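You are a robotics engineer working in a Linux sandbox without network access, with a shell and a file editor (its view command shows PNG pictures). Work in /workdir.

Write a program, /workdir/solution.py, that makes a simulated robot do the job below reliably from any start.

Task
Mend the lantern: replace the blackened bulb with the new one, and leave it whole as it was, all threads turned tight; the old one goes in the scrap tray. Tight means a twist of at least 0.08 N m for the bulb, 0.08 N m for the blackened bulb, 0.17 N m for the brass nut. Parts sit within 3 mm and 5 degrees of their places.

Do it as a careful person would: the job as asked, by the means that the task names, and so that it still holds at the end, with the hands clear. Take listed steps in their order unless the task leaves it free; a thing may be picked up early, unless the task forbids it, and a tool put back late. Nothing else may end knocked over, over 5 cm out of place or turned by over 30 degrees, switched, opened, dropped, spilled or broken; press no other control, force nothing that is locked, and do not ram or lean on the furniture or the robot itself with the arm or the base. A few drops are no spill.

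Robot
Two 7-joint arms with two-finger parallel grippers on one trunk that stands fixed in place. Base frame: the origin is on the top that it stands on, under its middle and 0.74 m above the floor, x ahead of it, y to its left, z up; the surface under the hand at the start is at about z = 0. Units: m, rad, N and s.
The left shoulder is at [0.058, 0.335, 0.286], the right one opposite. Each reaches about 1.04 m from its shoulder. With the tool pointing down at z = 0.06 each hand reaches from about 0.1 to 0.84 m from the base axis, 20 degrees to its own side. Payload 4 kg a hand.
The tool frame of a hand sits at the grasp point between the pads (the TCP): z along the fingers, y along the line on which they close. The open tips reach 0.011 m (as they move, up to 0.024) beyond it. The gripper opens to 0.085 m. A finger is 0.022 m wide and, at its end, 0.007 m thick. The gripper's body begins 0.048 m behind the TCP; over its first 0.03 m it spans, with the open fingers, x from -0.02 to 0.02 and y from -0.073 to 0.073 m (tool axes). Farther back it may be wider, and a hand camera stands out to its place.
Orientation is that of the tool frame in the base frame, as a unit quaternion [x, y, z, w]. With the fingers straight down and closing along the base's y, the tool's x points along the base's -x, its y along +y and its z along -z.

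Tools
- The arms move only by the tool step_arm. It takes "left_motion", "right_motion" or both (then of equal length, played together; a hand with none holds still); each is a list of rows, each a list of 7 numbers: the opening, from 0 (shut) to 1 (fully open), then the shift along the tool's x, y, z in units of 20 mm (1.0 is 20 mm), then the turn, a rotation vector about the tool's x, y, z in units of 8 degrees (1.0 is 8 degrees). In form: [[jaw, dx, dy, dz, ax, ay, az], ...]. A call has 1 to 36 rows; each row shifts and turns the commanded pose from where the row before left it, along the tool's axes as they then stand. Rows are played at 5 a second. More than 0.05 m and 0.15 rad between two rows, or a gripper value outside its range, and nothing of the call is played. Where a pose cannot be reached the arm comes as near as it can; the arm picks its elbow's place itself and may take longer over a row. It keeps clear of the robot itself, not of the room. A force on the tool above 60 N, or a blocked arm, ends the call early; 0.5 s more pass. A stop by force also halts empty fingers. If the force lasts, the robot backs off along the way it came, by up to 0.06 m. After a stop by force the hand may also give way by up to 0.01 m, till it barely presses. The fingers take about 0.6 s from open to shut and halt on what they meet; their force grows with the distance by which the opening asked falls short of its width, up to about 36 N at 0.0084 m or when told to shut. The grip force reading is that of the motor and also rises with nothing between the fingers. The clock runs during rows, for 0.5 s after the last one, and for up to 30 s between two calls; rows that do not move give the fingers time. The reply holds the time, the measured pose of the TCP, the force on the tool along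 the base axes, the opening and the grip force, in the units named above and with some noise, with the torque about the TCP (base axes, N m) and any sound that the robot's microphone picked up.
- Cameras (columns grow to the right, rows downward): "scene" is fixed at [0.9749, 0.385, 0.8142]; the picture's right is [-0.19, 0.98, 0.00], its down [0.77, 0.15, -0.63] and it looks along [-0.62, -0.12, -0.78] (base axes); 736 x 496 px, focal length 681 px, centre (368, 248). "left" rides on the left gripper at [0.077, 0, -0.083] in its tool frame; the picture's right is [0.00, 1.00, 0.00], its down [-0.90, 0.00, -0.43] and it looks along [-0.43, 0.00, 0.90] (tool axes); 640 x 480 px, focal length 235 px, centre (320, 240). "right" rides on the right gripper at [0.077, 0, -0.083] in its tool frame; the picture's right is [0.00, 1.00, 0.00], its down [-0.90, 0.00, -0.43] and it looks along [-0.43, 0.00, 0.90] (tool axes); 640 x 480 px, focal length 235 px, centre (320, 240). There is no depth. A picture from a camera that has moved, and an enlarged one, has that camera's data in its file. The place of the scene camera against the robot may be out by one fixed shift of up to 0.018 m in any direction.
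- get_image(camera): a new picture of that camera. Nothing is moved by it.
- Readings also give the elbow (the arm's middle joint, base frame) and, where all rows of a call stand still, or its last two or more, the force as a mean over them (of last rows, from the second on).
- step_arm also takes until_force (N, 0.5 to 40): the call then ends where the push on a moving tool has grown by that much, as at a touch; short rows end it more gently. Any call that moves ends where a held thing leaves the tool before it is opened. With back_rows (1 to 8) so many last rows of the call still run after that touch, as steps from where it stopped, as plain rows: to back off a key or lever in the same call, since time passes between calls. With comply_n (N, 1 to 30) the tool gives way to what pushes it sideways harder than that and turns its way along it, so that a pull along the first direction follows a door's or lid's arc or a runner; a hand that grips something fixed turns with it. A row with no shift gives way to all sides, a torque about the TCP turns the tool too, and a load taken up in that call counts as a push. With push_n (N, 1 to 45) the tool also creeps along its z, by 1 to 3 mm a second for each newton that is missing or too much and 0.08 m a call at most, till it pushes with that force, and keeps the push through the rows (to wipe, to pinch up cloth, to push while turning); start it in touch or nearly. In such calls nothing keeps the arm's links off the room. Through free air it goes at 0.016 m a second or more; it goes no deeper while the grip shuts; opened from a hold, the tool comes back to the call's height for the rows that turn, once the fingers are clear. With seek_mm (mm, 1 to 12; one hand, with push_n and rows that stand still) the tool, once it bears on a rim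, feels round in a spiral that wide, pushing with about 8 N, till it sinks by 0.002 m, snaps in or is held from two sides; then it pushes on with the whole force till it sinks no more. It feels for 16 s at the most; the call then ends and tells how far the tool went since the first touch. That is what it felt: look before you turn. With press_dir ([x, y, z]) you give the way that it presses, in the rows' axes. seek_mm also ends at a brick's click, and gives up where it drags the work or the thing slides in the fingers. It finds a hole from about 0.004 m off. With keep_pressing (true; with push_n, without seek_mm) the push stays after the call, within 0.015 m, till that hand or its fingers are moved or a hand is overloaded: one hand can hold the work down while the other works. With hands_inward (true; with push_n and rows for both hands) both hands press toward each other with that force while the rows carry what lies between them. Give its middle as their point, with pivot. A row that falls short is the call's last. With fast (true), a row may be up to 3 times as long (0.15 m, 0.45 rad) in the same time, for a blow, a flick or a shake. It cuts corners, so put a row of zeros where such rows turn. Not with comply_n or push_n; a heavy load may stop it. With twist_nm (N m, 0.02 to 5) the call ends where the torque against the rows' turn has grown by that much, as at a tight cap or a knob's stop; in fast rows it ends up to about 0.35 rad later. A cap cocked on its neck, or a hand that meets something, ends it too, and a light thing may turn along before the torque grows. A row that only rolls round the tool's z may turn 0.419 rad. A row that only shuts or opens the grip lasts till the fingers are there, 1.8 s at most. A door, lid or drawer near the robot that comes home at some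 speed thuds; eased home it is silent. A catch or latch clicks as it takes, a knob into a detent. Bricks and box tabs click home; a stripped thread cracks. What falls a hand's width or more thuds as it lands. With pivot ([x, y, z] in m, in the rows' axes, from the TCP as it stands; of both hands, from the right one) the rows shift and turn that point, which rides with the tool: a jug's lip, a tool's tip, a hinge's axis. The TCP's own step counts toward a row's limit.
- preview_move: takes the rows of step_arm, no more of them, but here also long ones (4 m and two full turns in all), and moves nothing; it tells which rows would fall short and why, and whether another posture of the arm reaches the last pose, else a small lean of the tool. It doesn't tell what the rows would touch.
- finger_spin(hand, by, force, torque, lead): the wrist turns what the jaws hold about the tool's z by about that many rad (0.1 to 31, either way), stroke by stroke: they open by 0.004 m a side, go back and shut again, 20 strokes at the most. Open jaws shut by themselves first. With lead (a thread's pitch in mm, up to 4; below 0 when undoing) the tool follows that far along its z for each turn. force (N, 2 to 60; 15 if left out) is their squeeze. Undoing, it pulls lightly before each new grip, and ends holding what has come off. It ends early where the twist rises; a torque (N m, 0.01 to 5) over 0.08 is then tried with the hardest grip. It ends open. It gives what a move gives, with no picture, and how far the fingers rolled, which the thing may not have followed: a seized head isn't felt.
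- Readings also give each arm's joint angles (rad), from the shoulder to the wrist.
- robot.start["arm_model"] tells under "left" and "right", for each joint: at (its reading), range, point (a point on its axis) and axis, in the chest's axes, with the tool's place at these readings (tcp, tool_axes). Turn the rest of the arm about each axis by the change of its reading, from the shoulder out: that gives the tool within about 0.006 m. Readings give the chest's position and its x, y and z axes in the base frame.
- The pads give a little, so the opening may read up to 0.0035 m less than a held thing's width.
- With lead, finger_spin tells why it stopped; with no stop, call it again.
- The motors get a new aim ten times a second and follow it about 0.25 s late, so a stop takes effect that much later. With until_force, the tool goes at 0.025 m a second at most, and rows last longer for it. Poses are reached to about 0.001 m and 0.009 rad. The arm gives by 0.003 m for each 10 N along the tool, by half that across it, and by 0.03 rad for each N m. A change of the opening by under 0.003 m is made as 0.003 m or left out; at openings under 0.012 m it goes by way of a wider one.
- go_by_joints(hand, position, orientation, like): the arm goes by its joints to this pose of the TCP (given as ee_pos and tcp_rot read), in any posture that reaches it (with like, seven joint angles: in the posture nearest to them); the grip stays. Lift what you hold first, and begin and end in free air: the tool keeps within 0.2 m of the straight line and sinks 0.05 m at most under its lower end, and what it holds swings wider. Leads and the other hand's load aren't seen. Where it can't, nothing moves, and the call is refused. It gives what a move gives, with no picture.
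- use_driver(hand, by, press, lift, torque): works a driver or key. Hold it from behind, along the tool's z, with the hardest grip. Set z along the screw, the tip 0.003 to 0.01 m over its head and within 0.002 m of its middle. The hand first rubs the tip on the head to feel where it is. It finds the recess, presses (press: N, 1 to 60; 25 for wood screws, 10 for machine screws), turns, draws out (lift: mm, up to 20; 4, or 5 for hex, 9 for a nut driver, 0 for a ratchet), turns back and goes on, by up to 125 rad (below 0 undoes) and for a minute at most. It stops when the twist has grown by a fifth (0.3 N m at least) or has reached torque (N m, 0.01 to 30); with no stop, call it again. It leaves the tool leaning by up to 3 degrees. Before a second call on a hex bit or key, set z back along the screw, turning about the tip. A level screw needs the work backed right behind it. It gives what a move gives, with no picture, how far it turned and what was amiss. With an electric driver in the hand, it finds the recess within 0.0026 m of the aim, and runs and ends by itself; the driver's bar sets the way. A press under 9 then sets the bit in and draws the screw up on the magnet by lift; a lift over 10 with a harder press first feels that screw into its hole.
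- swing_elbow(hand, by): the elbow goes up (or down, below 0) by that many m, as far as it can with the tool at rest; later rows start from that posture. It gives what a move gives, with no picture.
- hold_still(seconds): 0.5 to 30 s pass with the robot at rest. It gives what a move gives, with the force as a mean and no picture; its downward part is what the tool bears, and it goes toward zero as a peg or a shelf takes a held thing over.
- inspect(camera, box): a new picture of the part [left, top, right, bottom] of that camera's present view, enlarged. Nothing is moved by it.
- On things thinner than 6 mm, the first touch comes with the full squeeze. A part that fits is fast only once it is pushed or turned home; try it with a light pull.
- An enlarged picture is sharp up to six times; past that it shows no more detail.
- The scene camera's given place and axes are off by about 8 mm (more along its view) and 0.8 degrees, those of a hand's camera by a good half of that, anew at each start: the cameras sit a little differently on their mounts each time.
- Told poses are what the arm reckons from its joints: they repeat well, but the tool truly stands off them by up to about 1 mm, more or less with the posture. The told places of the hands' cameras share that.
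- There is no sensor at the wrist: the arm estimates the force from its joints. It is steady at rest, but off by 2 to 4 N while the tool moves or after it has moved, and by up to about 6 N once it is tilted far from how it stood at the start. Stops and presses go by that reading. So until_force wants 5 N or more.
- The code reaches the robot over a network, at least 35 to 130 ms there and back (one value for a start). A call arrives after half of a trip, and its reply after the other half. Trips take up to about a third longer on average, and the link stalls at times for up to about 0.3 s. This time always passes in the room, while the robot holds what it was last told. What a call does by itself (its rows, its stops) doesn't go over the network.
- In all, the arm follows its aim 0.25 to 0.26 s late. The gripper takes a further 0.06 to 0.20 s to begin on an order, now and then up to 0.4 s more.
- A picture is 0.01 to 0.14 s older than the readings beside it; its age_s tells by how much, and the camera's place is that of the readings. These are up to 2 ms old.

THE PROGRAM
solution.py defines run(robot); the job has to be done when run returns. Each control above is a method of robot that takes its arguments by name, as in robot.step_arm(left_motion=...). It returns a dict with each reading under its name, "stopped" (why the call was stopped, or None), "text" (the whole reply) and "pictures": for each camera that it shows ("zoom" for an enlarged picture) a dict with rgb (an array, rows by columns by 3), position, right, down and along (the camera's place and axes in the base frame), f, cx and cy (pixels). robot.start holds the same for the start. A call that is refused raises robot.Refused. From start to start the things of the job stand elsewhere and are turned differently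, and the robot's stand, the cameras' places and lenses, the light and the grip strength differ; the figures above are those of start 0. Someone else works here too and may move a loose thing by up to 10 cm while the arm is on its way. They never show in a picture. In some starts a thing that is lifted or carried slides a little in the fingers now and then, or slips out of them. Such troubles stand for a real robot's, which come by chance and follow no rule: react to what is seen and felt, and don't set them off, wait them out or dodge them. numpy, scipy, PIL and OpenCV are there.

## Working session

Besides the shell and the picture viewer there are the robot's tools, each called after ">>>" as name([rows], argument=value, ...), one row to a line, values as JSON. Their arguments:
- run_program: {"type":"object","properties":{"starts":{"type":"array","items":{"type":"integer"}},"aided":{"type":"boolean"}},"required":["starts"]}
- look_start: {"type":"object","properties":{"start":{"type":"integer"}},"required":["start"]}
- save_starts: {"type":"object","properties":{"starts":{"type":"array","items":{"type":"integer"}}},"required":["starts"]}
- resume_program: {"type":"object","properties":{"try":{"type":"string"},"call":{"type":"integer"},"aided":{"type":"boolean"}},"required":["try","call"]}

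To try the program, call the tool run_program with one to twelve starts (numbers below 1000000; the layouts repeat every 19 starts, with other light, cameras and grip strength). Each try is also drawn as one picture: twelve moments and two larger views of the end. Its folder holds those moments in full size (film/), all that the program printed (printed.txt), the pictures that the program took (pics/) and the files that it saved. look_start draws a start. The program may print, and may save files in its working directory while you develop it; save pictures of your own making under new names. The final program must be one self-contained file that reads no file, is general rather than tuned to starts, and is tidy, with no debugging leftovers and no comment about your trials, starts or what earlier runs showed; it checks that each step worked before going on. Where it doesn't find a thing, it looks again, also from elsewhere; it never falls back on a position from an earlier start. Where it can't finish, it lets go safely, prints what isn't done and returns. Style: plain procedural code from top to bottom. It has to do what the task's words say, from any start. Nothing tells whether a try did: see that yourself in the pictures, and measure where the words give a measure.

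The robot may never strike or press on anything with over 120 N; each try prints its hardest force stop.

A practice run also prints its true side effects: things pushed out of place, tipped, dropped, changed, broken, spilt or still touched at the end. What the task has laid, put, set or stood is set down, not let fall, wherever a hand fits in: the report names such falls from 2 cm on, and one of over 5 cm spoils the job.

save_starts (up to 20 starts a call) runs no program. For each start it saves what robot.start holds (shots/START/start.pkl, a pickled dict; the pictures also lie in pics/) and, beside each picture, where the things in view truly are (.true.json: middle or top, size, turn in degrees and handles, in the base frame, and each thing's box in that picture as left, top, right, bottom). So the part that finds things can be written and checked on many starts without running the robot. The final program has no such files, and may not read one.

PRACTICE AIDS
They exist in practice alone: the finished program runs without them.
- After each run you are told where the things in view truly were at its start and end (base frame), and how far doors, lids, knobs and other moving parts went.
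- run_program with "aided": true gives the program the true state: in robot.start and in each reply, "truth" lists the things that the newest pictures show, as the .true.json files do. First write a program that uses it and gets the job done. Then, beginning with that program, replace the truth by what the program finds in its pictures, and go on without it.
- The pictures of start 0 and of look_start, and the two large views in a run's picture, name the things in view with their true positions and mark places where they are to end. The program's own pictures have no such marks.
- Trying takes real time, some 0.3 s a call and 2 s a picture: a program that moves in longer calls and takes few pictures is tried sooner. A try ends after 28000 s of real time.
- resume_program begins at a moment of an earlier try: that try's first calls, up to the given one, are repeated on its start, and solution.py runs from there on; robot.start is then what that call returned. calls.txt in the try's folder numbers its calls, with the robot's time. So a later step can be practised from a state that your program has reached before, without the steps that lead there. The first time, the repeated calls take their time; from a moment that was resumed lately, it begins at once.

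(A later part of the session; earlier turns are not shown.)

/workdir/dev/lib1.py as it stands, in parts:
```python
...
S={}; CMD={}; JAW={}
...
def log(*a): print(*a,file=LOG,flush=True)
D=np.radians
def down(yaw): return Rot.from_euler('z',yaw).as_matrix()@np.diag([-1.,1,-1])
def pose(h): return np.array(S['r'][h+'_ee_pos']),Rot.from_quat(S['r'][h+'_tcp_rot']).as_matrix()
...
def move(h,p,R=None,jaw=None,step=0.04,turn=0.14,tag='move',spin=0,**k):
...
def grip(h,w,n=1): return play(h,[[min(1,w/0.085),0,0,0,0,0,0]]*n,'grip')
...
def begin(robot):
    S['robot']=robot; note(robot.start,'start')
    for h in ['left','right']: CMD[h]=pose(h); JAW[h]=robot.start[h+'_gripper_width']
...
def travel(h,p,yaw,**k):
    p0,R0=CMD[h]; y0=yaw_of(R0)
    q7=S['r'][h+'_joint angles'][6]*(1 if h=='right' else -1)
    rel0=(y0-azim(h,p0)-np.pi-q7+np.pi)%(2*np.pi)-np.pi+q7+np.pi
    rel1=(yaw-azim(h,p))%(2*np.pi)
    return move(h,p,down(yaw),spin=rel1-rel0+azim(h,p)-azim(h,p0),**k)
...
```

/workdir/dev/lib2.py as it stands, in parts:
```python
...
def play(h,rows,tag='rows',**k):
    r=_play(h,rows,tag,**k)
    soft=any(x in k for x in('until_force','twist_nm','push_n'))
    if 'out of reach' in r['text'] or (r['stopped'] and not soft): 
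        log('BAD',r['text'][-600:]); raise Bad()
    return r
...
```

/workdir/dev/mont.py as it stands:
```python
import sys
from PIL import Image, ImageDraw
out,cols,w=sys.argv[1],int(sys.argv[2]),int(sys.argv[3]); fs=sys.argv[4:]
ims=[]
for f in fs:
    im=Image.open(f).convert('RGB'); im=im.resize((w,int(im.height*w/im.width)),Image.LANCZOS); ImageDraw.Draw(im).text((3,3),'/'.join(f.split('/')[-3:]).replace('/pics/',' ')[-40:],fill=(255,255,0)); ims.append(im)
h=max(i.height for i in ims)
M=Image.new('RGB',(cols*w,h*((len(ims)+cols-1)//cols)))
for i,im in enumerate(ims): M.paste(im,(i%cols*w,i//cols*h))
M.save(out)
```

```bash
cd /workdir; sed -e 's/\[(\[0.247, -0.389, 0.12\], -45.0, 0)\]/cageOK/; s/, (\[0.294, -0.436, 0.067\], -45.0, 0)//' runs/009_start16/log.txt | cut -c1-250; ls runs/009_start16/pics; python3 dev/mont.py /tmp/m.png 3 560 $(ls runs/009_start16/pics/*.png | tail -9)
```

```text
start l t0.0 p[0.4582, -0.045, 0.382] yaw -0.0 tilt 0.1 F[-0.3, 0.0, 0.0] M[-0.06, -0.07, -0.03] w0.0853 0
start r t0.0 p[0.4417, -0.6444, 0.2998] yaw -0.0 tilt 0.0 F[0.0, 0.0, 0.0] M[0.01, 0.0, 0.0] w0.0853 0
move l t1.8 p[0.2992, 0.1003, 0.3796] yaw -0.0 tilt 0.3 F[-0.6, -1.8, -0.1] M[0.31, 0.04, -0.08] w0.0853 0 q[0.686, 0.04, -0.077, 1.585, 0.003, 1.511, 2.377] [([0.201, -0.342, 0.067], -45.0, 0)] cageOK
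move r t5.0 p[0.4483, -0.7191, 0.3303] yaw 90.0 tilt 0.0 F[1.3, 1.1, 1.0] M[-0.09, 0.32, 0.01] w0.0853 0 q[-0.771, 0.592, 0.035, 0.962, -0.021, 1.587, -0.768] [([0.201, -0.342, 0.067], -45.0, 0)] cageOK
move l t8.4 p[0.1891, -0.1994, 0.3302] yaw 105.1 tilt 0.3 F[0.1, 0.7, 0.4] M[-0.12, 0.06, -0.1] w0.0343 0 q[1.34, 0.583, 0.021, 0.977, -0.01, 1.585, -0.014] [([0.201, -0.342, 0.067], -45.0, 0)] cageOK
every row is in reach
move l t10.0 p[0.2003, -0.3372, 0.2187] yaw 93.2 tilt 15.0 F[-1.1, -0.8, -0.4] M[0.07, -0.08, 0.09] w0.0343 0 q[1.33, 0.78, -0.03, 1.007, -0.021, 1.096, 0.173] [([0.201, -0.342, 0.067], -45.0, 0)] cageOK
move l t11.4 p[0.2001, -0.3367, 0.1192] yaw 93.2 tilt 15.1 F[-0.2, 0.4, -1.0] M[-0.09, 0.0, 0.05] w0.0343 0 q[1.325, 0.867, -0.038, 1.168, -0.014, 0.846, 0.176] [([0.201, -0.342, 0.067], -45.0, 0)] cageOK
move l t13.2 p[0.2001, -0.3374, 0.0885] yaw 93.2 tilt 15.1 F[-0.6, -0.6, 0.0] M[0.09, -0.1, 0.02] w0.0343 0 q[1.323, 0.906, -0.04, 1.194, -0.012, 0.782, 0.176] [([0.201, -0.342, 0.067], -45.0, 0)] cageOK
loosen l t17.3 p[0.2001, -0.3371, 0.0893] yaw 93.2 tilt 15.2 F[-0.6, 0.9, -0.8] M[-0.14, 0.03, -0.04] w0.0320 0 q[1.332, 0.902, -0.024, 1.197, -0.03, 0.778, 0.19] [([0.201, -0.342, 0.067], -27.0, 0)] cageOK
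loosen l t21.0 p[0.2001, -0.3366, 0.089] yaw 93.0 tilt 15.0 F[-0.2, -0.3, -1.5] M[0.0, 0.05, -0.05] w0.0317 0 q[1.325, 0.904, -0.037, 1.197, -0.019, 0.78, 0.188] [([0.201, -0.342, 0.067], -2.0, 0)] cageOK
loosen l t30.8 p[0.1973, -0.3373, 0.089] yaw 118.0 tilt 14.9 F[-1.0, -0.8, -0.7] M[0.05, -0.1, 0.0] w0.0317 0 q[1.484, 0.911, 0.166, 1.183, -0.068, 0.806, -0.272] [([0.201, -0.342, 0.067], 70.0, 0)] cageOK
loosen l t36.2 p[0.1997, -0.3362, 0.0891] yaw 92.7 tilt 15.2 F[-0.5, 0.1, -1.1] M[-0.14, -0.04, -0.01] w0.0317 0 q[1.33, 0.901, -0.024, 1.201, -0.037, 0.778, 0.202] [([0.201, -0.342, 0.067], 94.0, 0)] cageOK
follow l t38.0 p[0.1974, -0.337, 0.0884] yaw 118.1 tilt 15.1 F[-0.7, -0.3, -0.1] M[0.0, -0.02, 0.01] w0.0317 0 [([0.201, -0.342, 0.067], 94.0, 0)] cageOK
grip l t38.9 p[0.1978, -0.3364, 0.089] yaw 118.1 tilt 15.2 F[0.4, 0.4, -0.4] M[-0.02, -0.07, 0.02] w0.0247 31 [([0.201, -0.342, 0.067], 94.0, 0)] cageOK
tight? l t40.5 p[0.201, -0.3354, 0.0884] yaw 93.3 tilt 15.0 F[1.2, 1.7, -0.9] M[0.0, -0.22, 0.14] w0.0247 30 [([0.201, -0.342, 0.067], 69.0, 0)] cageOK
grip l t43.4 p[0.201, -0.3355, 0.0885] yaw 93.2 tilt 15.0 F[-1.3, -0.3, -1.1] M[-0.08, -0.24, -0.11] w0.0317 0 [([0.201, -0.342, 0.067], 69.0, 0)] cageOK
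follow l t44.7 p[0.1979, -0.3364, 0.0891] yaw 117.8 tilt 14.9 F[0.2, -1.1, -0.5] M[0.1, 0.11, -0.04] w0.0317 0 [([0.201, -0.342, 0.067], 69.0, 0)] cageOK
grip l t45.7 p[0.198, -0.3361, 0.089] yaw 117.8 tilt 14.9 F[1.4, -0.2, -0.3] M[0.02, 0.13, -0.04] w0.0247 31 [([0.201, -0.342, 0.067], 69.0, 0)] cageOK
tight? l t47.3 p[0.2009, -0.3356, 0.089] yaw 93.3 tilt 14.8 F[2.5, 1.1, -0.4] M[0.03, -0.01, -0.01] w0.0247 30 [([0.201, -0.342, 0.067], 45.0, 0)] cageOK
grip l t49.9 p[0.2009, -0.3356, 0.0891] yaw 93.1 tilt 15.0 F[-0.1, -1.2, -0.1] M[0.16, 0.06, 0.01] w0.0317 0 [([0.201, -0.342, 0.067], 45.0, 0)] cageOK
follow l t51.5 p[0.1972, -0.3368, 0.0891] yaw 118.1 tilt 15.0 F[-0.7, -0.9, -1.5] M[0.1, -0.12, -0.03] w0.0317 0 [([0.201, -0.342, 0.067], 45.0, 0)] cageOK
grip l t53.2 p[0.1979, -0.3364, 0.0892] yaw 118.2 tilt 14.9 F[1.5, -0.2, -1.7] M[0.18, -0.19, -0.1] w0.0239 24 [([0.201, -0.342, 0.067], 45.0, 0)] cageOK
tight? l t55.2 p[0.2009, -0.3353, 0.0891] yaw 93.3 tilt 14.9 F[2.4, 3.0, -0.7] M[0.0, -0.31, -0.02] w0.0239 23 [([0.201, -0.342, 0.067], 20.0, 0)] cageOK
grip l t58.6 p[0.2009, -0.3353, 0.0891] yaw 93.3 tilt 14.9 F[-0.3, 0.2, -0.6] M[-0.2, 0.01, -0.09] w0.0320 0 [([0.201, -0.342, 0.067], 20.0, 0)] cageOK
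follow l t60.0 p[0.1971, -0.3367, 0.0887] yaw 118.1 tilt 14.9 F[0.0, 0.5, -0.4] M[-0.08, 0.09, -0.03] w0.0320 0 [([0.201, -0.342, 0.067], 20.0, 0)] cageOK
grip l t61.1 p[0.1976, -0.3361, 0.089] yaw 118.1 tilt 15.0 F[1.2, 1.1, -0.4] M[-0.06, 0.02, -0.02] w0.0247 30 [([0.201, -0.342, 0.067], 20.0, 0)] cageOK
tight? l t62.7 p[0.2009, -0.3354, 0.0886] yaw 93.0 tilt 14.9 F[1.1, 0.8, -1.6] M[-0.06, -0.16, 0.13] w0.0247 31 [([0.201, -0.342, 0.067], -6.0, 0)] cageOK
grip l t64.8 p[0.199, -0.3362, 0.0887] yaw 93.0 tilt 14.8 F[-0.4, -0.6, -1.7] M[-0.05, -0.16, 0.07] w0.0317 0 [([0.201, -0.342, 0.067], -6.0, 0)] cageOK
follow l t66.1 p[0.1979, -0.3365, 0.0886] yaw 118.0 tilt 15.1 F[-0.6, -1.8, -0.3] M[0.24, -0.1, -0.05] w0.0317 0 [([0.201, -0.342, 0.067], -6.0, 0)] cageOK
grip l t67.1 p[0.198, -0.3363, 0.0889] yaw 118.1 tilt 15.2 F[1.3, -0.7, -0.3] M[0.16, -0.16, 0.06] w0.0247 31 [([0.201, -0.342, 0.067], -6.0, 0)] cageOK
tight? l t68.7 p[0.2012, -0.3353, 0.0888] yaw 93.2 tilt 15.0 F[2.2, 3.1, -1.0] M[-0.18, -0.04, 0.09] w0.0247 31 [([0.201, -0.342, 0.067], -30.0, 0)] cageOK
grip l t70.7 p[0.1989, -0.3362, 0.0888] yaw 93.0 tilt 15.0 F[0.0, 1.2, -1.2] M[-0.35, -0.06, -0.07] w0.0320 0 [([0.201, -0.342, 0.067], -31.0, 0)] cageOK
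follow l t72.1 p[0.1974, -0.3362, 0.0886] yaw 118.1 tilt 14.9 F[-1.5, -0.5, -0.7] M[-0.17, -0.27, 0.05] w0.0320 0 [([0.201, -0.342, 0.067], -31.0, 0)] cageOK
grip l t73.0 p[0.1977, -0.3361, 0.089] yaw 118.1 tilt 15.0 F[0.4, 0.4, -0.3] M[0.03, -0.18, 0.06] w0.0244 30 [([0.201, -0.342, 0.067], -30.0, 0)] cageOK
tight? l t74.6 p[0.201, -0.3352, 0.089] yaw 93.5 tilt 15.0 F[2.1, 2.4, -0.6] M[-0.02, -0.2, 0.15] w0.0237 23 [([0.201, -0.342, 0.067], -50.0, 0)] cageOK
grip l t77.6 p[0.201, -0.3352, 0.089] yaw 93.3 tilt 15.0 F[-0.1, -0.6, -0.4] M[0.02, 0.07, -0.16] w0.0320 0 [([0.201, -0.342, 0.067], -50.0, 0)] cageOK
follow l t79.0 p[0.1973, -0.3362, 0.0892] yaw 118.3 tilt 14.9 F[-0.5, -0.6, -1.0] M[-0.05, -0.02, 0.09] w0.0320 0 [([0.201, -0.342, 0.067], -50.0, 0)] cageOK
grip l t80.1 p[0.1976, -0.3359, 0.0893] yaw 118.3 tilt 15.0 F[0.9, 0.3, -0.5] M[-0.04, 0.05, 0.18] w0.0247 30 [([0.201, -0.342, 0.067], -51.0, 0)] cageOK
tight? l t81.7 p[0.201, -0.3361, 0.0893] yaw 93.3 tilt 15.2 F[3.7, -0.2, -1.1] M[-0.16, -0.14, -0.1] w0.0244 28 [([0.201, -0.342, 0.067], -56.0, 0)] cageOK
grip l t84.6 p[0.2008, -0.3363, 0.0894] yaw 92.7 tilt 15.2 F[-0.3, -0.3, -1.2] M[-0.1, -0.04, -0.05] w0.0325 0 [([0.201, -0.342, 0.067], -55.0, 0)] cageOK
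follow l t86.0 p[0.1959, -0.3365, 0.0889] yaw 118.2 tilt 15.2 F[-0.2, 0.2, -1.0] M[-0.09, 0.02, -0.08] w0.0325 0 [([0.201, -0.342, 0.067], -55.0, 0)] cageOK
grip l t87.1 p[0.1975, -0.3358, 0.089] yaw 118.4 tilt 15.2 F[0.8, 1.0, -0.4] M[-0.02, -0.28, -0.02] w0.0244 31 [([0.201, -0.342, 0.067], -55.0, 0)] cageOK
tight? l t88.2 p[0.1984, -0.3356, 0.0892] yaw 114.0 tilt 15.4 F[-0.1, 0.2, -0.3] M[0.06, -0.2, -0.06] w0.0244 30 STOP stopped in row 2 (left hand): the torque grew by the amount asked; the commanded pose is now the measured one [([0.201, -0.342, 0.06
grip l t90.7 p[0.1984, -0.3356, 0.0893] yaw 113.7 tilt 15.3 F[-1.9, -0.6, -0.7] M[0.12, -0.29, 0.0] w0.0325 0 [([0.201, -0.342, 0.067], -59.0, 0)] cageOK
follow l t91.5 p[0.1988, -0.3382, 0.0884] yaw 117.8 tilt 14.7 F[-0.7, -0.6, -1.0] M[-0.03, -0.05, -0.03] w0.0325 0 [([0.201, -0.342, 0.067], -59.0, 0)] cageOK
follow l t92.9 p[0.2004, -0.3374, 0.0887] yaw 92.5 tilt 15.0 F[-0.6, -0.6, -0.9] M[0.02, 0.01, 0.07] w0.0325 0 [([0.201, -0.342, 0.067], -59.0, 0)] cageOK
loosen l t102.9 p[0.1976, -0.3378, 0.0882] yaw 117.9 tilt 14.7 F[-0.2, -0.8, -0.9] M[0.03, 0.01, -0.15] w0.0320 0 [([0.201, -0.342, 0.067], 11.0, 0)] cageOK
loosen l t108.4 p[0.1997, -0.3366, 0.0873] yaw 92.8 tilt 14.6 F[-0.6, -0.6, 0.0] M[0.07, 0.07, -0.04] w0.0317 0 [([0.201, -0.342, 0.067], 36.0, 0)] cageOK
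loosen l t119.0 p[0.1975, -0.3367, 0.0882] yaw 117.8 tilt 15.0 F[1.2, 0.6, -1.0] M[-0.17, 0.11, -0.1] w0.0317 0 [([0.201, -0.342, 0.067], 109.0, 0)] cageOK
loosen l t124.4 p[0.1997, -0.3361, 0.0886] yaw 92.7 tilt 15.1 F[-0.8, 0.2, -0.3] M[-0.12, -0.03, -0.06] w0.0320 0 [([0.201, -0.342, 0.067], 133.0, 0)] cageOK
loosen l t134.2 p[0.1973, -0.3361, 0.0883] yaw 117.9 tilt 15.0 F[-0.3, -1.2, -0.2] M[0.04, -0.02, 0.06] w0.0320 0 [([0.201, -0.342, 0.068], -157.0, 0)] cageOK
loosen l t139.8 p[0.2006, -0.3353, 0.0881] yaw 92.8 tilt 15.1 F[-1.4, -1.2, -0.7] M[0.06, -0.15, -0.06] w0.0320 0 [([0.201, -0.342, 0.068], -134.0, 0)] cageOK
loosen l t149.9 p[0.1975, -0.3355, 0.088] yaw 117.9 tilt 15.0 F[-0.5, -0.9, -0.2] M[0.0, 0.08, -0.11] w0.0320 0 [([0.201, -0.342, 0.068], -61.0, 0)] cageOK
loosen l t155.4 p[0.1994, -0.3347, 0.0886] yaw 93.0 tilt 15.1 F[-0.5, 0.6, -0.5] M[-0.16, -0.09, -0.05] w0.0317 0 [([0.201, -0.342, 0.068], -37.0, 0)] cageOK
loosen l t166.2 p[0.1967, -0.3349, 0.0881] yaw 117.7 tilt 15.0 F[0.2, 0.3, -0.7] M[-0.13, 0.16, -0.1] w0.0317 0 [([0.201, -0.342, 0.068], 37.0, 0)] cageOK
loosen l t171.6 p[0.1997, -0.3345, 0.0884] yaw 93.0 tilt 15.1 F[-0.6, 0.2, -1.1] M[-0.27, -0.01, -0.02] w0.0320 0 [([0.201, -0.342, 0.068], 61.0, 0)] cageOK
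loosen l t181.8 p[0.197, -0.3341, 0.0884] yaw 117.8 tilt 15.0 F[0.6, 0.1, -1.2] M[-0.19, 0.2, -0.05] w0.0320 0 [([0.201, -0.342, 0.068], 132.0, 0)] cageOK
loosen l t187.2 p[0.1997, -0.3338, 0.0887] yaw 93.0 tilt 15.0 F[-1.3, -1.0, -0.9] M[0.05, -0.11, -0.16] w0.0320 0 [([0.201, -0.342, 0.069], 155.0, 0)] cageOK
loosen l t197.3 p[0.197, -0.3341, 0.0882] yaw 118.0 tilt 15.0 F[0.9, 0.8, -0.2] M[-0.17, 0.16, -0.06] w0.0320 0 [([0.201, -0.342, 0.069], -132.0, 0)] cageOK
loosen l t202.9 p[0.1983, -0.3327, 0.0884] yaw 92.7 tilt 15.0 F[-0.2, -1.3, -0.2] M[0.11, 0.08, 0.02] w0.0317 0 [([0.201, -0.342, 0.069], -109.0, 0)] cageOK
loosen l t212.7 p[0.1962, -0.3334, 0.0886] yaw 117.7 tilt 14.9 F[0.6, 0.6, -1.3] M[-0.22, -0.02, -0.21] w0.0317 0 [([0.201, -0.342, 0.069], -37.0, 0)] cageOK
loosen l t218.0 p[0.1984, -0.3318, 0.0884] yaw 93.0 tilt 15.2 F[-0.4, 0.2, -0.1] M[-0.06, 0.1, -0.18] w0.0320 0 [([0.201, -0.342, 0.069], -14.0, 0)] cageOK
loosen l t228.2 p[0.1964, -0.3322, 0.0878] yaw 117.7 tilt 14.8 F[0.3, 1.1, 0.0] M[-0.26, 0.15, -0.06] w0.0320 0 [([0.201, -0.342, 0.069], 58.0, 0)] cageOK
loosen l t233.6 p[0.1985, -0.331, 0.0884] yaw 92.6 tilt 15.1 F[-0.4, -0.2, -0.1] M[-0.05, -0.01, -0.08] w0.0320 0 [([0.201, -0.342, 0.069], 82.0, 0)] cageOK
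loosen l t244.5 p[0.196, -0.3322, 0.0879] yaw 117.6 tilt 15.0 F[0.1, -1.5, 0.0] M[0.16, 0.09, -0.07] w0.0320 0 [([0.201, -0.342, 0.07], 155.0, 0)] cageOK
loosen l t249.9 p[0.1983, -0.3309, 0.0878] yaw 92.9 tilt 15.1 F[-1.2, 0.2, -0.5] M[-0.08, -0.16, -0.03] w0.0317 0 [([0.201, -0.342, 0.07], 178.0, 0)] cageOK
loosen l t259.7 p[0.1957, -0.3307, 0.0878] yaw 117.8 tilt 15.0 F[0.7, -0.6, -0.8] M[0.04, 0.18, 0.0] w0.0317 0 [([0.201, -0.342, 0.07], -109.0, 0)] cageOK
loosen l t265.3 p[0.1981, -0.3299, 0.0883] yaw 93.0 tilt 15.0 F[-0.2, -0.6, -0.9] M[0.02, 0.06, -0.08] w0.0320 0 [([0.201, -0.342, 0.07], -85.0, 0)] cageOK
loosen l t275.6 p[0.1953, -0.33, 0.0882] yaw 117.8 tilt 14.7 F[-0.4, -0.5, 0.8] M[0.01, 0.02, -0.14] w0.0320 0 [([0.201, -0.342, 0.07], -13.0, 0)] cageOK
loosen l t281.2 p[0.1982, -0.3296, 0.0888] yaw 92.6 tilt 14.9 F[-0.2, -0.7, -1.1] M[0.17, 0.05, -0.16] w0.0320 0 [([0.201, -0.342, 0.07], 11.0, 0)] cageOK
loosen l t291.0 p[0.1958, -0.3298, 0.0884] yaw 117.7 tilt 15.0 F[0.8, 0.2, -0.8] M[-0.01, 0.13, -0.14] w0.0320 0 [([0.201, -0.342, 0.07], 82.0, 0)] cageOK
loosen l t296.4 p[0.1974, -0.3288, 0.0886] yaw 92.8 tilt 15.0 F[-1.0, -0.1, -0.4] M[-0.09, -0.08, 0.0] w0.0317 0 [([0.201, -0.342, 0.07], 106.0, 0)] cageOK
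loosen l t307.3 p[0.1958, -0.3288, 0.0879] yaw 117.7 tilt 14.9 F[0.4, -0.5, -0.7] M[0.04, 0.15, -0.01] w0.0325 0 [([0.201, -0.342, 0.071], -180.0, 0)] cageOK
loosen l t312.6 p[0.1982, -0.3277, 0.0886] yaw 92.6 tilt 15.1 F[-0.9, 0.0, 0.2] M[-0.09, 0.0, -0.03] w0.0317 0 [([0.201, -0.342, 0.071], -158.0, 0)] cageOK
loosen l t323.4 p[0.1954, -0.3284, 0.0879] yaw 117.7 tilt 15.0 F[-0.7, -1.2, -0.8] M[0.06, 0.01, -0.15] w0.0325 0 [([0.201, -0.342, 0.071], -88.0, 0)] cageOK
loosen l t328.9 p[0.1973, -0.3276, 0.0889] yaw 92.8 tilt 15.1 F[-0.7, -0.6, -0.9] M[0.05, 0.0, -0.1] w0.0320 0 [([0.201, -0.342, 0.071], -63.0, 0)] cageOK
loosen l t338.9 p[0.195, -0.3273, 0.0883] yaw 117.8 tilt 14.8 F[1.5, -0.3, -1.0] M[-0.08, 0.25, -0.07] w0.0320 0 [([0.201, -0.342, 0.071], 7.0, 0)] cageOK
loosen l t344.2 p[0.1976, -0.3264, 0.0883] yaw 93.0 tilt 15.0 F[-0.4, -0.4, -0.8] M[0.07, -0.06, -0.09] w0.0325 0 [([0.201, -0.342, 0.071], 34.0, 0)] cageOK
loosen l t354.7 p[0.195, -0.3271, 0.0881] yaw 117.7 tilt 14.9 F[-0.5, -0.5, 0.1] M[0.03, -0.04, -0.06] w0.0320 0 [([0.201, -0.342, 0.071], 101.0, 0)] cageOK
loosen l t360.2 p[0.1975, -0.3259, 0.0883] yaw 93.0 tilt 15.0 F[-1.5, 0.4, -1.3] M[-0.19, -0.1, -0.03] w0.0320 0 [([0.201, -0.342, 0.071], 124.0, 0)] cageOK
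loosen l t370.9 p[0.1946, -0.3263, 0.0882] yaw 117.7 tilt 15.1 F[-0.1, -0.3, -1.0] M[0.03, 0.09, -0.16] w0.0320 0 [([0.201, -0.342, 0.072], -168.0, 0)] cageOK
loosen l t376.7 p[0.1964, -0.3251, 0.088] yaw 92.6 tilt 14.9 F[0.0, -0.6, 0.0] M[0.05, 0.17, -0.17] w0.0320 0 [([0.201, -0.342, 0.072], -144.0, 0)] cageOK
loosen l t386.8 p[0.195, -0.3257, 0.0877] yaw 117.8 tilt 15.0 F[-0.8, 0.6, -0.8] M[-0.13, -0.01, -0.09] w0.0325 0 [([0.201, -0.342, 0.072], -83.0, 0)] cageOK
loosen l t392.2 p[0.1967, -0.325, 0.0885] yaw 92.8 tilt 15.0 F[0.3, -1.5, -1.1] M[0.04, 0.15, -0.16] w0.0320 0 [([0.201, -0.342, 0.072], -60.0, 0)] cageOK
loosen l t402.4 p[0.1945, -0.3244, 0.0883] yaw 117.7 tilt 15.0 F[-1.4, 0.0, -0.8] M[0.04, -0.09, -0.03] w0.0317 0 [([0.201, -0.342, 0.072], -12.0, 0)] cageOK
loosen l t407.8 p[0.1965, -0.3238, 0.0885] yaw 92.6 tilt 15.0 F[-0.4, -0.9, 0.1] M[0.12, 0.03, -0.09] w0.0320 1 [([0.201, -0.342, 0.072], 12.0, 0)] cageOK
loosen l t418.6 p[0.194, -0.3247, 0.0879] yaw 117.9 tilt 15.0 F[-0.9, -0.3, -0.7] M[0.06, 0.03, -0.04] w0.0320 0 [([0.201, -0.342, 0.072], 97.0, 0)] cageOK
loosen l t424.3 p[0.1969, -0.3234, 0.0882] yaw 92.8 tilt 15.0 F[-1.0, -0.2, -0.8] M[-0.02, -0.12, -0.11] w0.0317 0 [([0.201, -0.342, 0.072], 132.0, 0)] cageOK
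loosen l t434.5 p[0.1941, -0.3234, 0.0881] yaw 117.8 tilt 15.0 F[-0.1, -0.8, -0.5] M[0.01, 0.14, -0.12] w0.0317 0 [([0.201, -0.342, 0.073], -141.0, 0)] cageOK
loosen l t440.3 p[0.1957, -0.3225, 0.0881] yaw 92.6 tilt 15.0 F[-0.5, -0.6, -0.5] M[0.14, -0.02, -0.12] w0.0325 0 [([0.201, -0.342, 0.073], -118.0, 0)] cageOK
grip l t441.4 p[0.2004, -0.3208, 0.0882] yaw 93.4 tilt 14.7 F[1.9, 1.6, 0.7] M[0.22, -0.23, 0.0] w0.0208 18 [([0.201, -0.342, 0.073], -108.0, 0)] cageOK
pull l t442.8 p[0.2004, -0.3206, 0.0883] yaw 93.3 tilt 14.5 F[2.2, -0.9, -5.4] M[0.29, -0.25, -0.01] w0.0208 19 [([0.201, -0.342, 0.073], -106.0, 0)] cageOK
move l t444.0 p[0.1967, -0.3228, 0.108] yaw 92.9 tilt 14.7 F[-1.5, -0.4, 0.5] M[-0.11, -0.1, -0.09] w0.0185 0 STOP stopped in row 1 (left hand): the held thing left the tool; the commanded pose is now the measured one [([0.201, -0.342, 0.073], -99.0,
BAD 149, 0.0249, 0.5619]
right_ee_pos: [0.4484, -0.7191, 0.3299]
right_tcp_rot: [-0.707, 0.708, 0.001, 0.001]
right_force: [1.7, 1.3, 1.3]
right_moment: [-0.11, 0.46, -0.02]
right_gripper_width: 0.0853
right_finger_force: 0.0
right_joint angles: [-0.77, 0.593, 0.044, 0.962, -0.024, 1.587, -0.768]
right_elbow: [0.2248, -0.4978, 0.635]
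left joints allow a turn about the tool's z of: [0.524, -3.84]
chest position: [-0.0001, 0.0, 0.2858]
chest axes: [[1.0, 0.0, 0.0], [0.0, 1.0, 0.0], [0.0, 0.0, 1.0]]
stopped in row 1 (left hand): the held thing left the tool; the commanded pose is now the measured one
000_left.json
000_left.png
000_right.json
000_right.png
000_scene.json
000_scene.png
007_zoom.json
007_zoom.png
009_zoom.json
009_zoom.png
011_zoom.json
011_zoom.png
012_scene.json
012_scene.png
013_zoom.json
013_zoom.png
139_zoom.json
139_zoom.png
141_scene.json
141_scene.png
```

View /tmp/m.png

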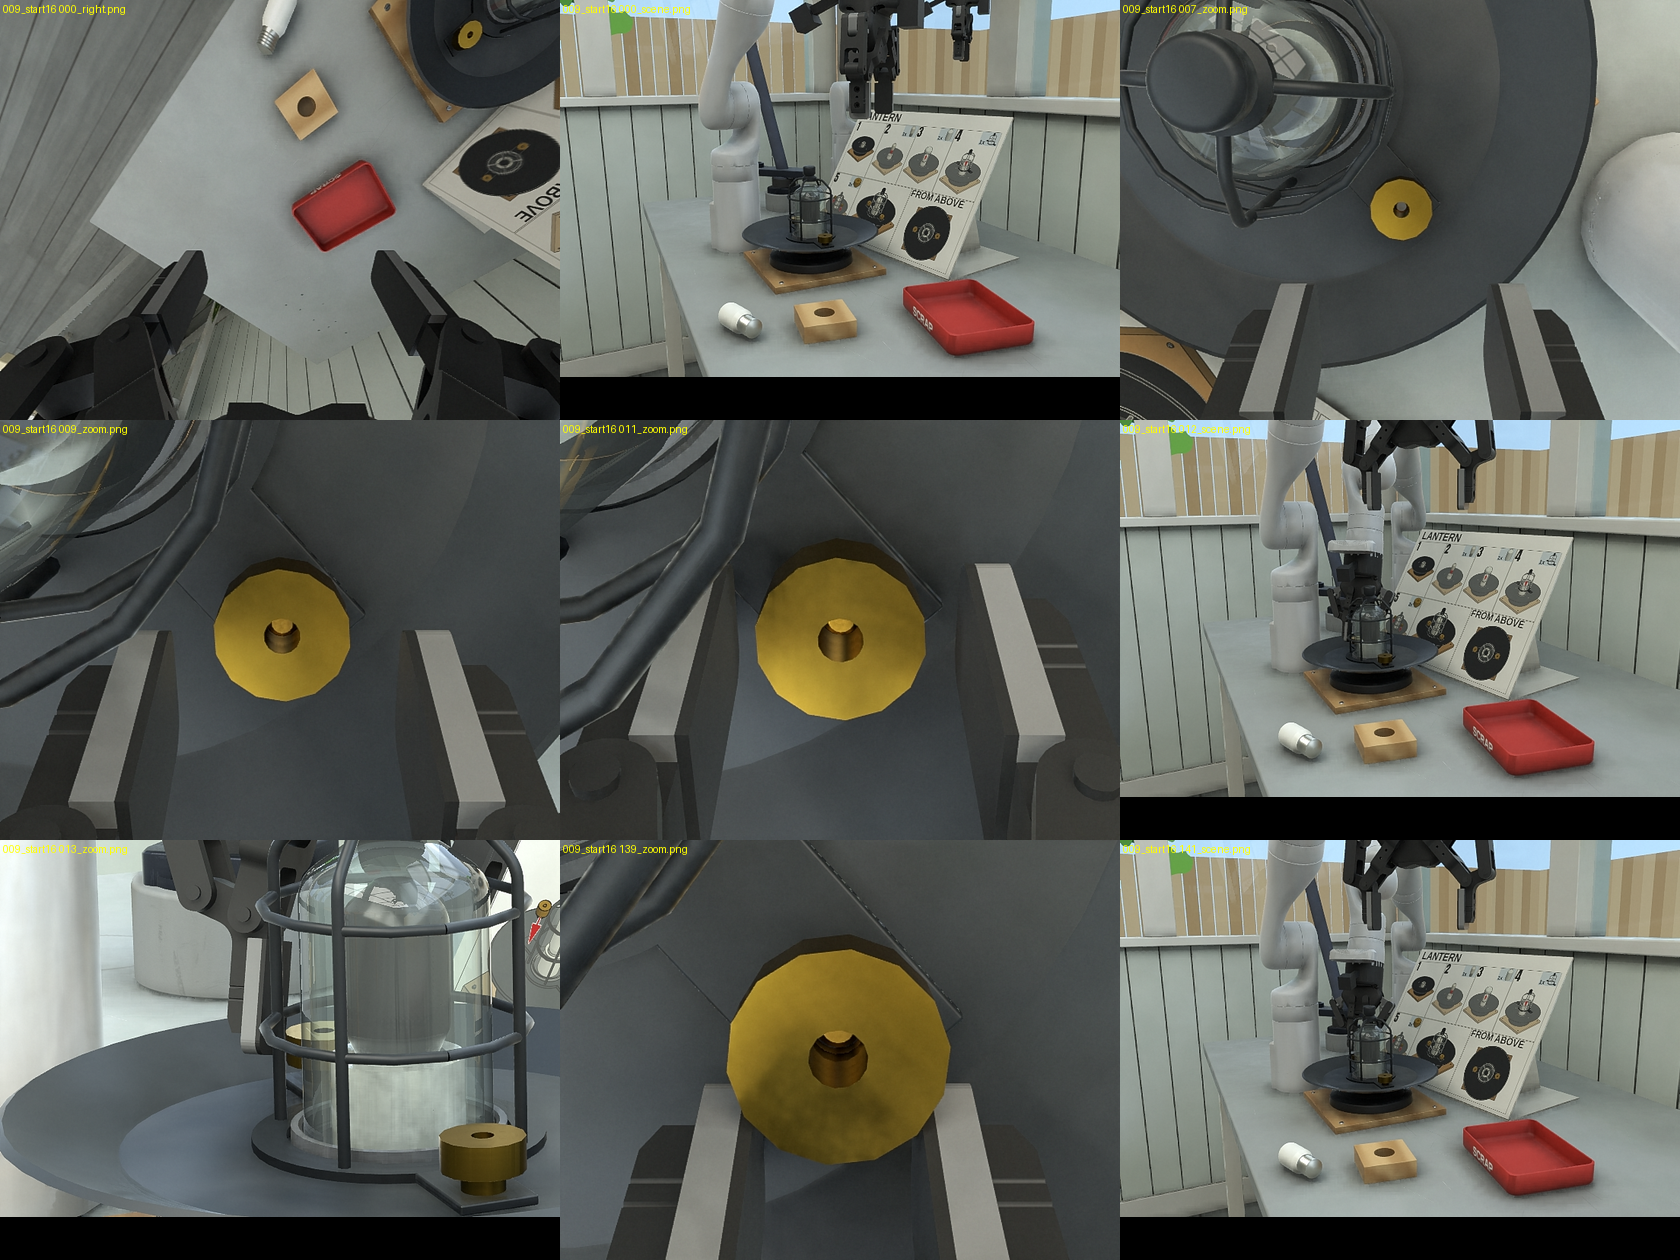

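```bash
cd /workdir; grep -E '^(strokes|pull)' runs/007_start0/log.txt | cut -c1-90 | head -24; head -20 runs/009_start16/calls.txt; ls runs/009_start16; cat runs/009_start16/printed.txt | head
```

```text
strokes l t30.5 p[0.4353, 0.2934, 0.0903] yaw -159.2 tilt 0.1 F[-0.3, 0.0, 1.5] M[0.05, 0.
strokes l t44.6 p[0.4357, 0.2936, 0.0919] yaw -159.1 tilt 0.1 F[0.5, 0.6, 0.4] M[-0.23, -0
strokes l t58.1 p[0.4355, 0.2939, 0.0935] yaw -159.3 tilt 0.3 F[-0.9, 0.2, 0.0] M[0.07, -0
strokes l t71.9 p[0.4356, 0.2938, 0.0946] yaw -159.3 tilt 0.2 F[-1.2, 1.3, 0.1] M[-0.13, -
pull l t75.0 p[0.4352, 0.2942, 0.0943] yaw -159.0 tilt 0.0 F[-0.8, 1.2, 0.2] M[-0.1, -0.02
strokes l t91.9 p[0.4359, 0.2937, 0.0936] yaw -159.2 tilt 0.3 F[-1.0, 1.3, 0.3] M[-0.24, -
pull l t95.1 p[0.4359, 0.2942, 0.0934] yaw -159.0 tilt 0.3 F[-1.1, 1.4, 0.5] M[-0.09, -0.2
strokes l t111.1 p[0.436, 0.2941, 0.0944] yaw -159.1 tilt 0.2 F[-1.1, 0.6, 0.0] M[-0.15, -
pull l t114.0 p[0.4355, 0.2942, 0.0942] yaw -158.9 tilt 0.2 F[-1.2, 0.2, -0.2] M[-0.02, -0
strokes l t129.9 p[0.4361, 0.2935, 0.0952] yaw -159.3 tilt 0.0 F[0.1, -0.2, 0.1] M[0.08, 0
pull l t133.0 p[0.4357, 0.294, 0.0957] yaw -159.0 tilt 0.2 F[-0.3, 0.7, 0.5] M[0.03, 0.0, 
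strokes l t149.4 p[0.4359, 0.2944, 0.0961] yaw -159.3 tilt 0.2 F[0.1, 1.2, 0.5] M[-0.18, -
pull l t152.4 p[0.4356, 0.2943, 0.0962] yaw -159.1 tilt 0.3 F[-0.4, 1.1, 0.4] M[-0.01, -0.
strokes l t169.0 p[0.4356, 0.2942, 0.0971] yaw -159.3 tilt 0.2 F[-0.7, 0.4, 0.3] M[-0.12, 
pull l t172.1 p[0.4355, 0.2942, 0.0971] yaw -159.2 tilt 0.3 F[-0.9, -0.2, 0.3] M[-0.28, -0
strokes l t187.7 p[0.4355, 0.2933, 0.097] yaw -159.0 tilt 0.0 F[0.9, 0.9, -0.1] M[-0.27, 0
pull l t190.7 p[0.4353, 0.2935, 0.1006] yaw -159.3 tilt 0.1 F[0.7, 0.8, -0.3] M[-0.12, 0.0
strokes l t222.9 p[0.3427, 0.2005, 0.0925] yaw 20.9 tilt 0.3 F[-0.4, 0.9, -0.5] M[-0.21, -
strokes l t236.7 p[0.3427, 0.201, 0.0935] yaw 21.0 tilt 0.3 F[-0.3, 1.0, 0.0] M[-0.19, -0.
strokes l t251.1 p[0.3427, 0.201, 0.0945] yaw 20.9 tilt 0.3 F[-0.1, 0.7, 0.5] M[-0.14, -0.
strokes l t265.3 p[0.3422, 0.2005, 0.096] yaw 20.7 tilt 0.3 F[-1.0, 0.9, 0.6] M[-0.26, -0.
pull l t268.3 p[0.3419, 0.2008, 0.0958] yaw 20.9 tilt 0.2 F[-0.9, 0.5, 0.8] M[-0.11, -0.15
strokes l t284.4 p[0.3423, 0.2008, 0.0944] yaw 20.6 tilt 0.3 F[-1.2, 1.5, 0.3] M[-0.16, -0
pull l t287.4 p[0.3424, 0.2011, 0.0943] yaw 20.7 tilt 0.2 F[-1.6, 0.9, 0.0] M[-0.18, -0.21
1 1.8 s step_arm
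2 5.0 s step_arm
3 8.4 s step_arm
4 8.4 s preview_move
5 10.0 s step_arm
6 10.1 s inspect
7 11.4 s step_arm
8 11.5 s inspect
9 13.2 s step_arm
10 13.3 s inspect
11 13.4 s get_image
12 13.5 s inspect
13 17.3 s step_arm
14 21.0 s step_arm
15 30.8 s step_arm
16 36.2 s step_arm
17 38.0 s step_arm
18 38.9 s step_arm
19 40.5 s step_arm
20 41.6 s hold_still
calls.txt
film
film.png
log.txt
pics
printed.txt
solution.py
```

```bash
cd /workdir; cat > /tmp/e3.py <<'E'
def run(robot):
    try: job(robot)
    except Bad: pass
def job(robot):
    begin(robot)
    h='left'; o='right'
    move(o,[0.3,-0.1,0.38])
    travel(h,[0.436,0.294,0.25],D(225),jaw=0.032)
    def test(tag,rows,n=1):
        def settle():
            robot.step_arm(left_motion=[[.376,.2,0,0,0,0,0],[.376,0,0,0,0,0,0],[.376,-.2,0,0,0,0,0],[.376,0,0,0,0,0,0]]); S['r']=robot.hold_still(seconds=0.5); return pose(h)
        p0,R0=settle()
        for i in range(n): robot.step_arm(left_motion=rows)
        p1,R1=settle()
        log(tag,R0.T@(p1-p0)*1000,'sum',np.sum(rows,0)[1:4]*20*n,np.degrees(Rot.from_matrix(R0.T@R1).as_rotvec()))
    test('.004',[[.376,.004,0,0,0,0,0]]*36)
    test('-.014',[[.376,-.014,0,0,0,0,0]]*36)
    test('.004 with y',[[.376,.004,.02,0,0,0,0],[.376,.004,-.02,0,0,0,0]]*18)
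    test('.0009 with y',[[.376,.0009,.02,0,0,0,0],[.376,.0009,-.02,0,0,0,0]]*18,3)
    test('y and turn',[[.376,0,.1,0,0,0,1],[.376,0,0,0,0,0,-1],[.376,0,-.1,0,0,0,0]]*12)
    CMD[h]=pose(h)
    N=np.array([0.3889+0.0467,0.2475+0.0467,0.070]); S['watch']=['brass nut']
    move(h,N+Z*0.1,down(D(245))); move(h,N+Z*0.019,until_force=8)
    grip(h,0); log(robot.hold_still(seconds=1)['text'])
    def turn(a,n,**k):
        for i in range(n): play(h,[[0,0,0,0,0,0,a/8]]+[[0]*7]*2,'t%+d'%a,**k)
    turn(3,14); turn(-3,6); grip(h,0.032)
    move(h,N+Z*0.019,down(D(205))); grip(h,0); turn(-4,10)
    grip(h,0.032); move(h,N+Z*0.019,down(D(245))); grip(h,0)
    for tq in (0.1,0.15,0.2,0.25,0.3,0.4):
        grip(h,0.032); move(h,N+Z*0.019,down(D(245))); grip(h,0)
        play(h,[[0,0,0,0,0,0,0.25]]*20,'tw%.2f'%tq,twist_nm=tq)
E
cat dev/lib1.py dev/lib2.py /tmp/e3.py > solution.py; python3 -c "import ast;ast.parse(open('solution.py').read())"
```

```text
(no output)
```

>>> run_program(starts=[0], aided=true)

```text
start 0: the program ran to its end; ended at 176 s after 93 calls; force stops 0; side effects: lantern nut1 is still touched; picture: runs/010_start0/film.png
truly, at the start (base frame, m): glass globe middle [0.389, 0.247, 0.103], turned 45.0 degrees; wire cage middle [0.389, 0.247, 0.12], turned 45.0 degrees; bulb middle [0.488, 0.386, 0.016], turned 7.0 degrees; brass nut middle [0.342, 0.201, 0.067], turned 45.0 degrees; brass nut middle [0.436, 0.294, 0.067], turned 45.0 degrees; blackened bulb middle [0.389, 0.247, 0.098], turned 45.0 degrees; scrap tray top [0.567, 0.527, 0.004], turned -126.0 degrees; leaflet middle [0.278, 0.534, 0.133], turned 40.0 degrees; scrap tray middle [0.567, 0.527, 0.015], turned 54.0 degrees; bulb block middle [0.565, 0.313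, 0.012], turned 70.0 degrees
truly, at the end (base frame, m): glass globe middle [0.389, 0.247, 0.103], turned 45.0 degrees; wire cage middle [0.389, 0.247, 0.12], turned 45.0 degrees; bulb middle [0.488, 0.386, 0.016], turned 7.0 degrees; brass nut middle [0.342, 0.201, 0.067], turned 45.0 degrees; brass nut middle [0.436, 0.294, 0.067], turned 22.0 degrees; blackened bulb middle [0.389, 0.247, 0.098], turned 45.0 degrees; scrap tray top [0.567, 0.527, 0.004], turned -126.0 degrees; bulb block middle [0.565, 0.313, 0.012], turned 70.0 degrees; leaflet middle [0.278, 0.534, 0.133], turned 40.0 degrees; scrap tray middle [0.567, 0.527, 0.015], turned 54.0 degrees
```

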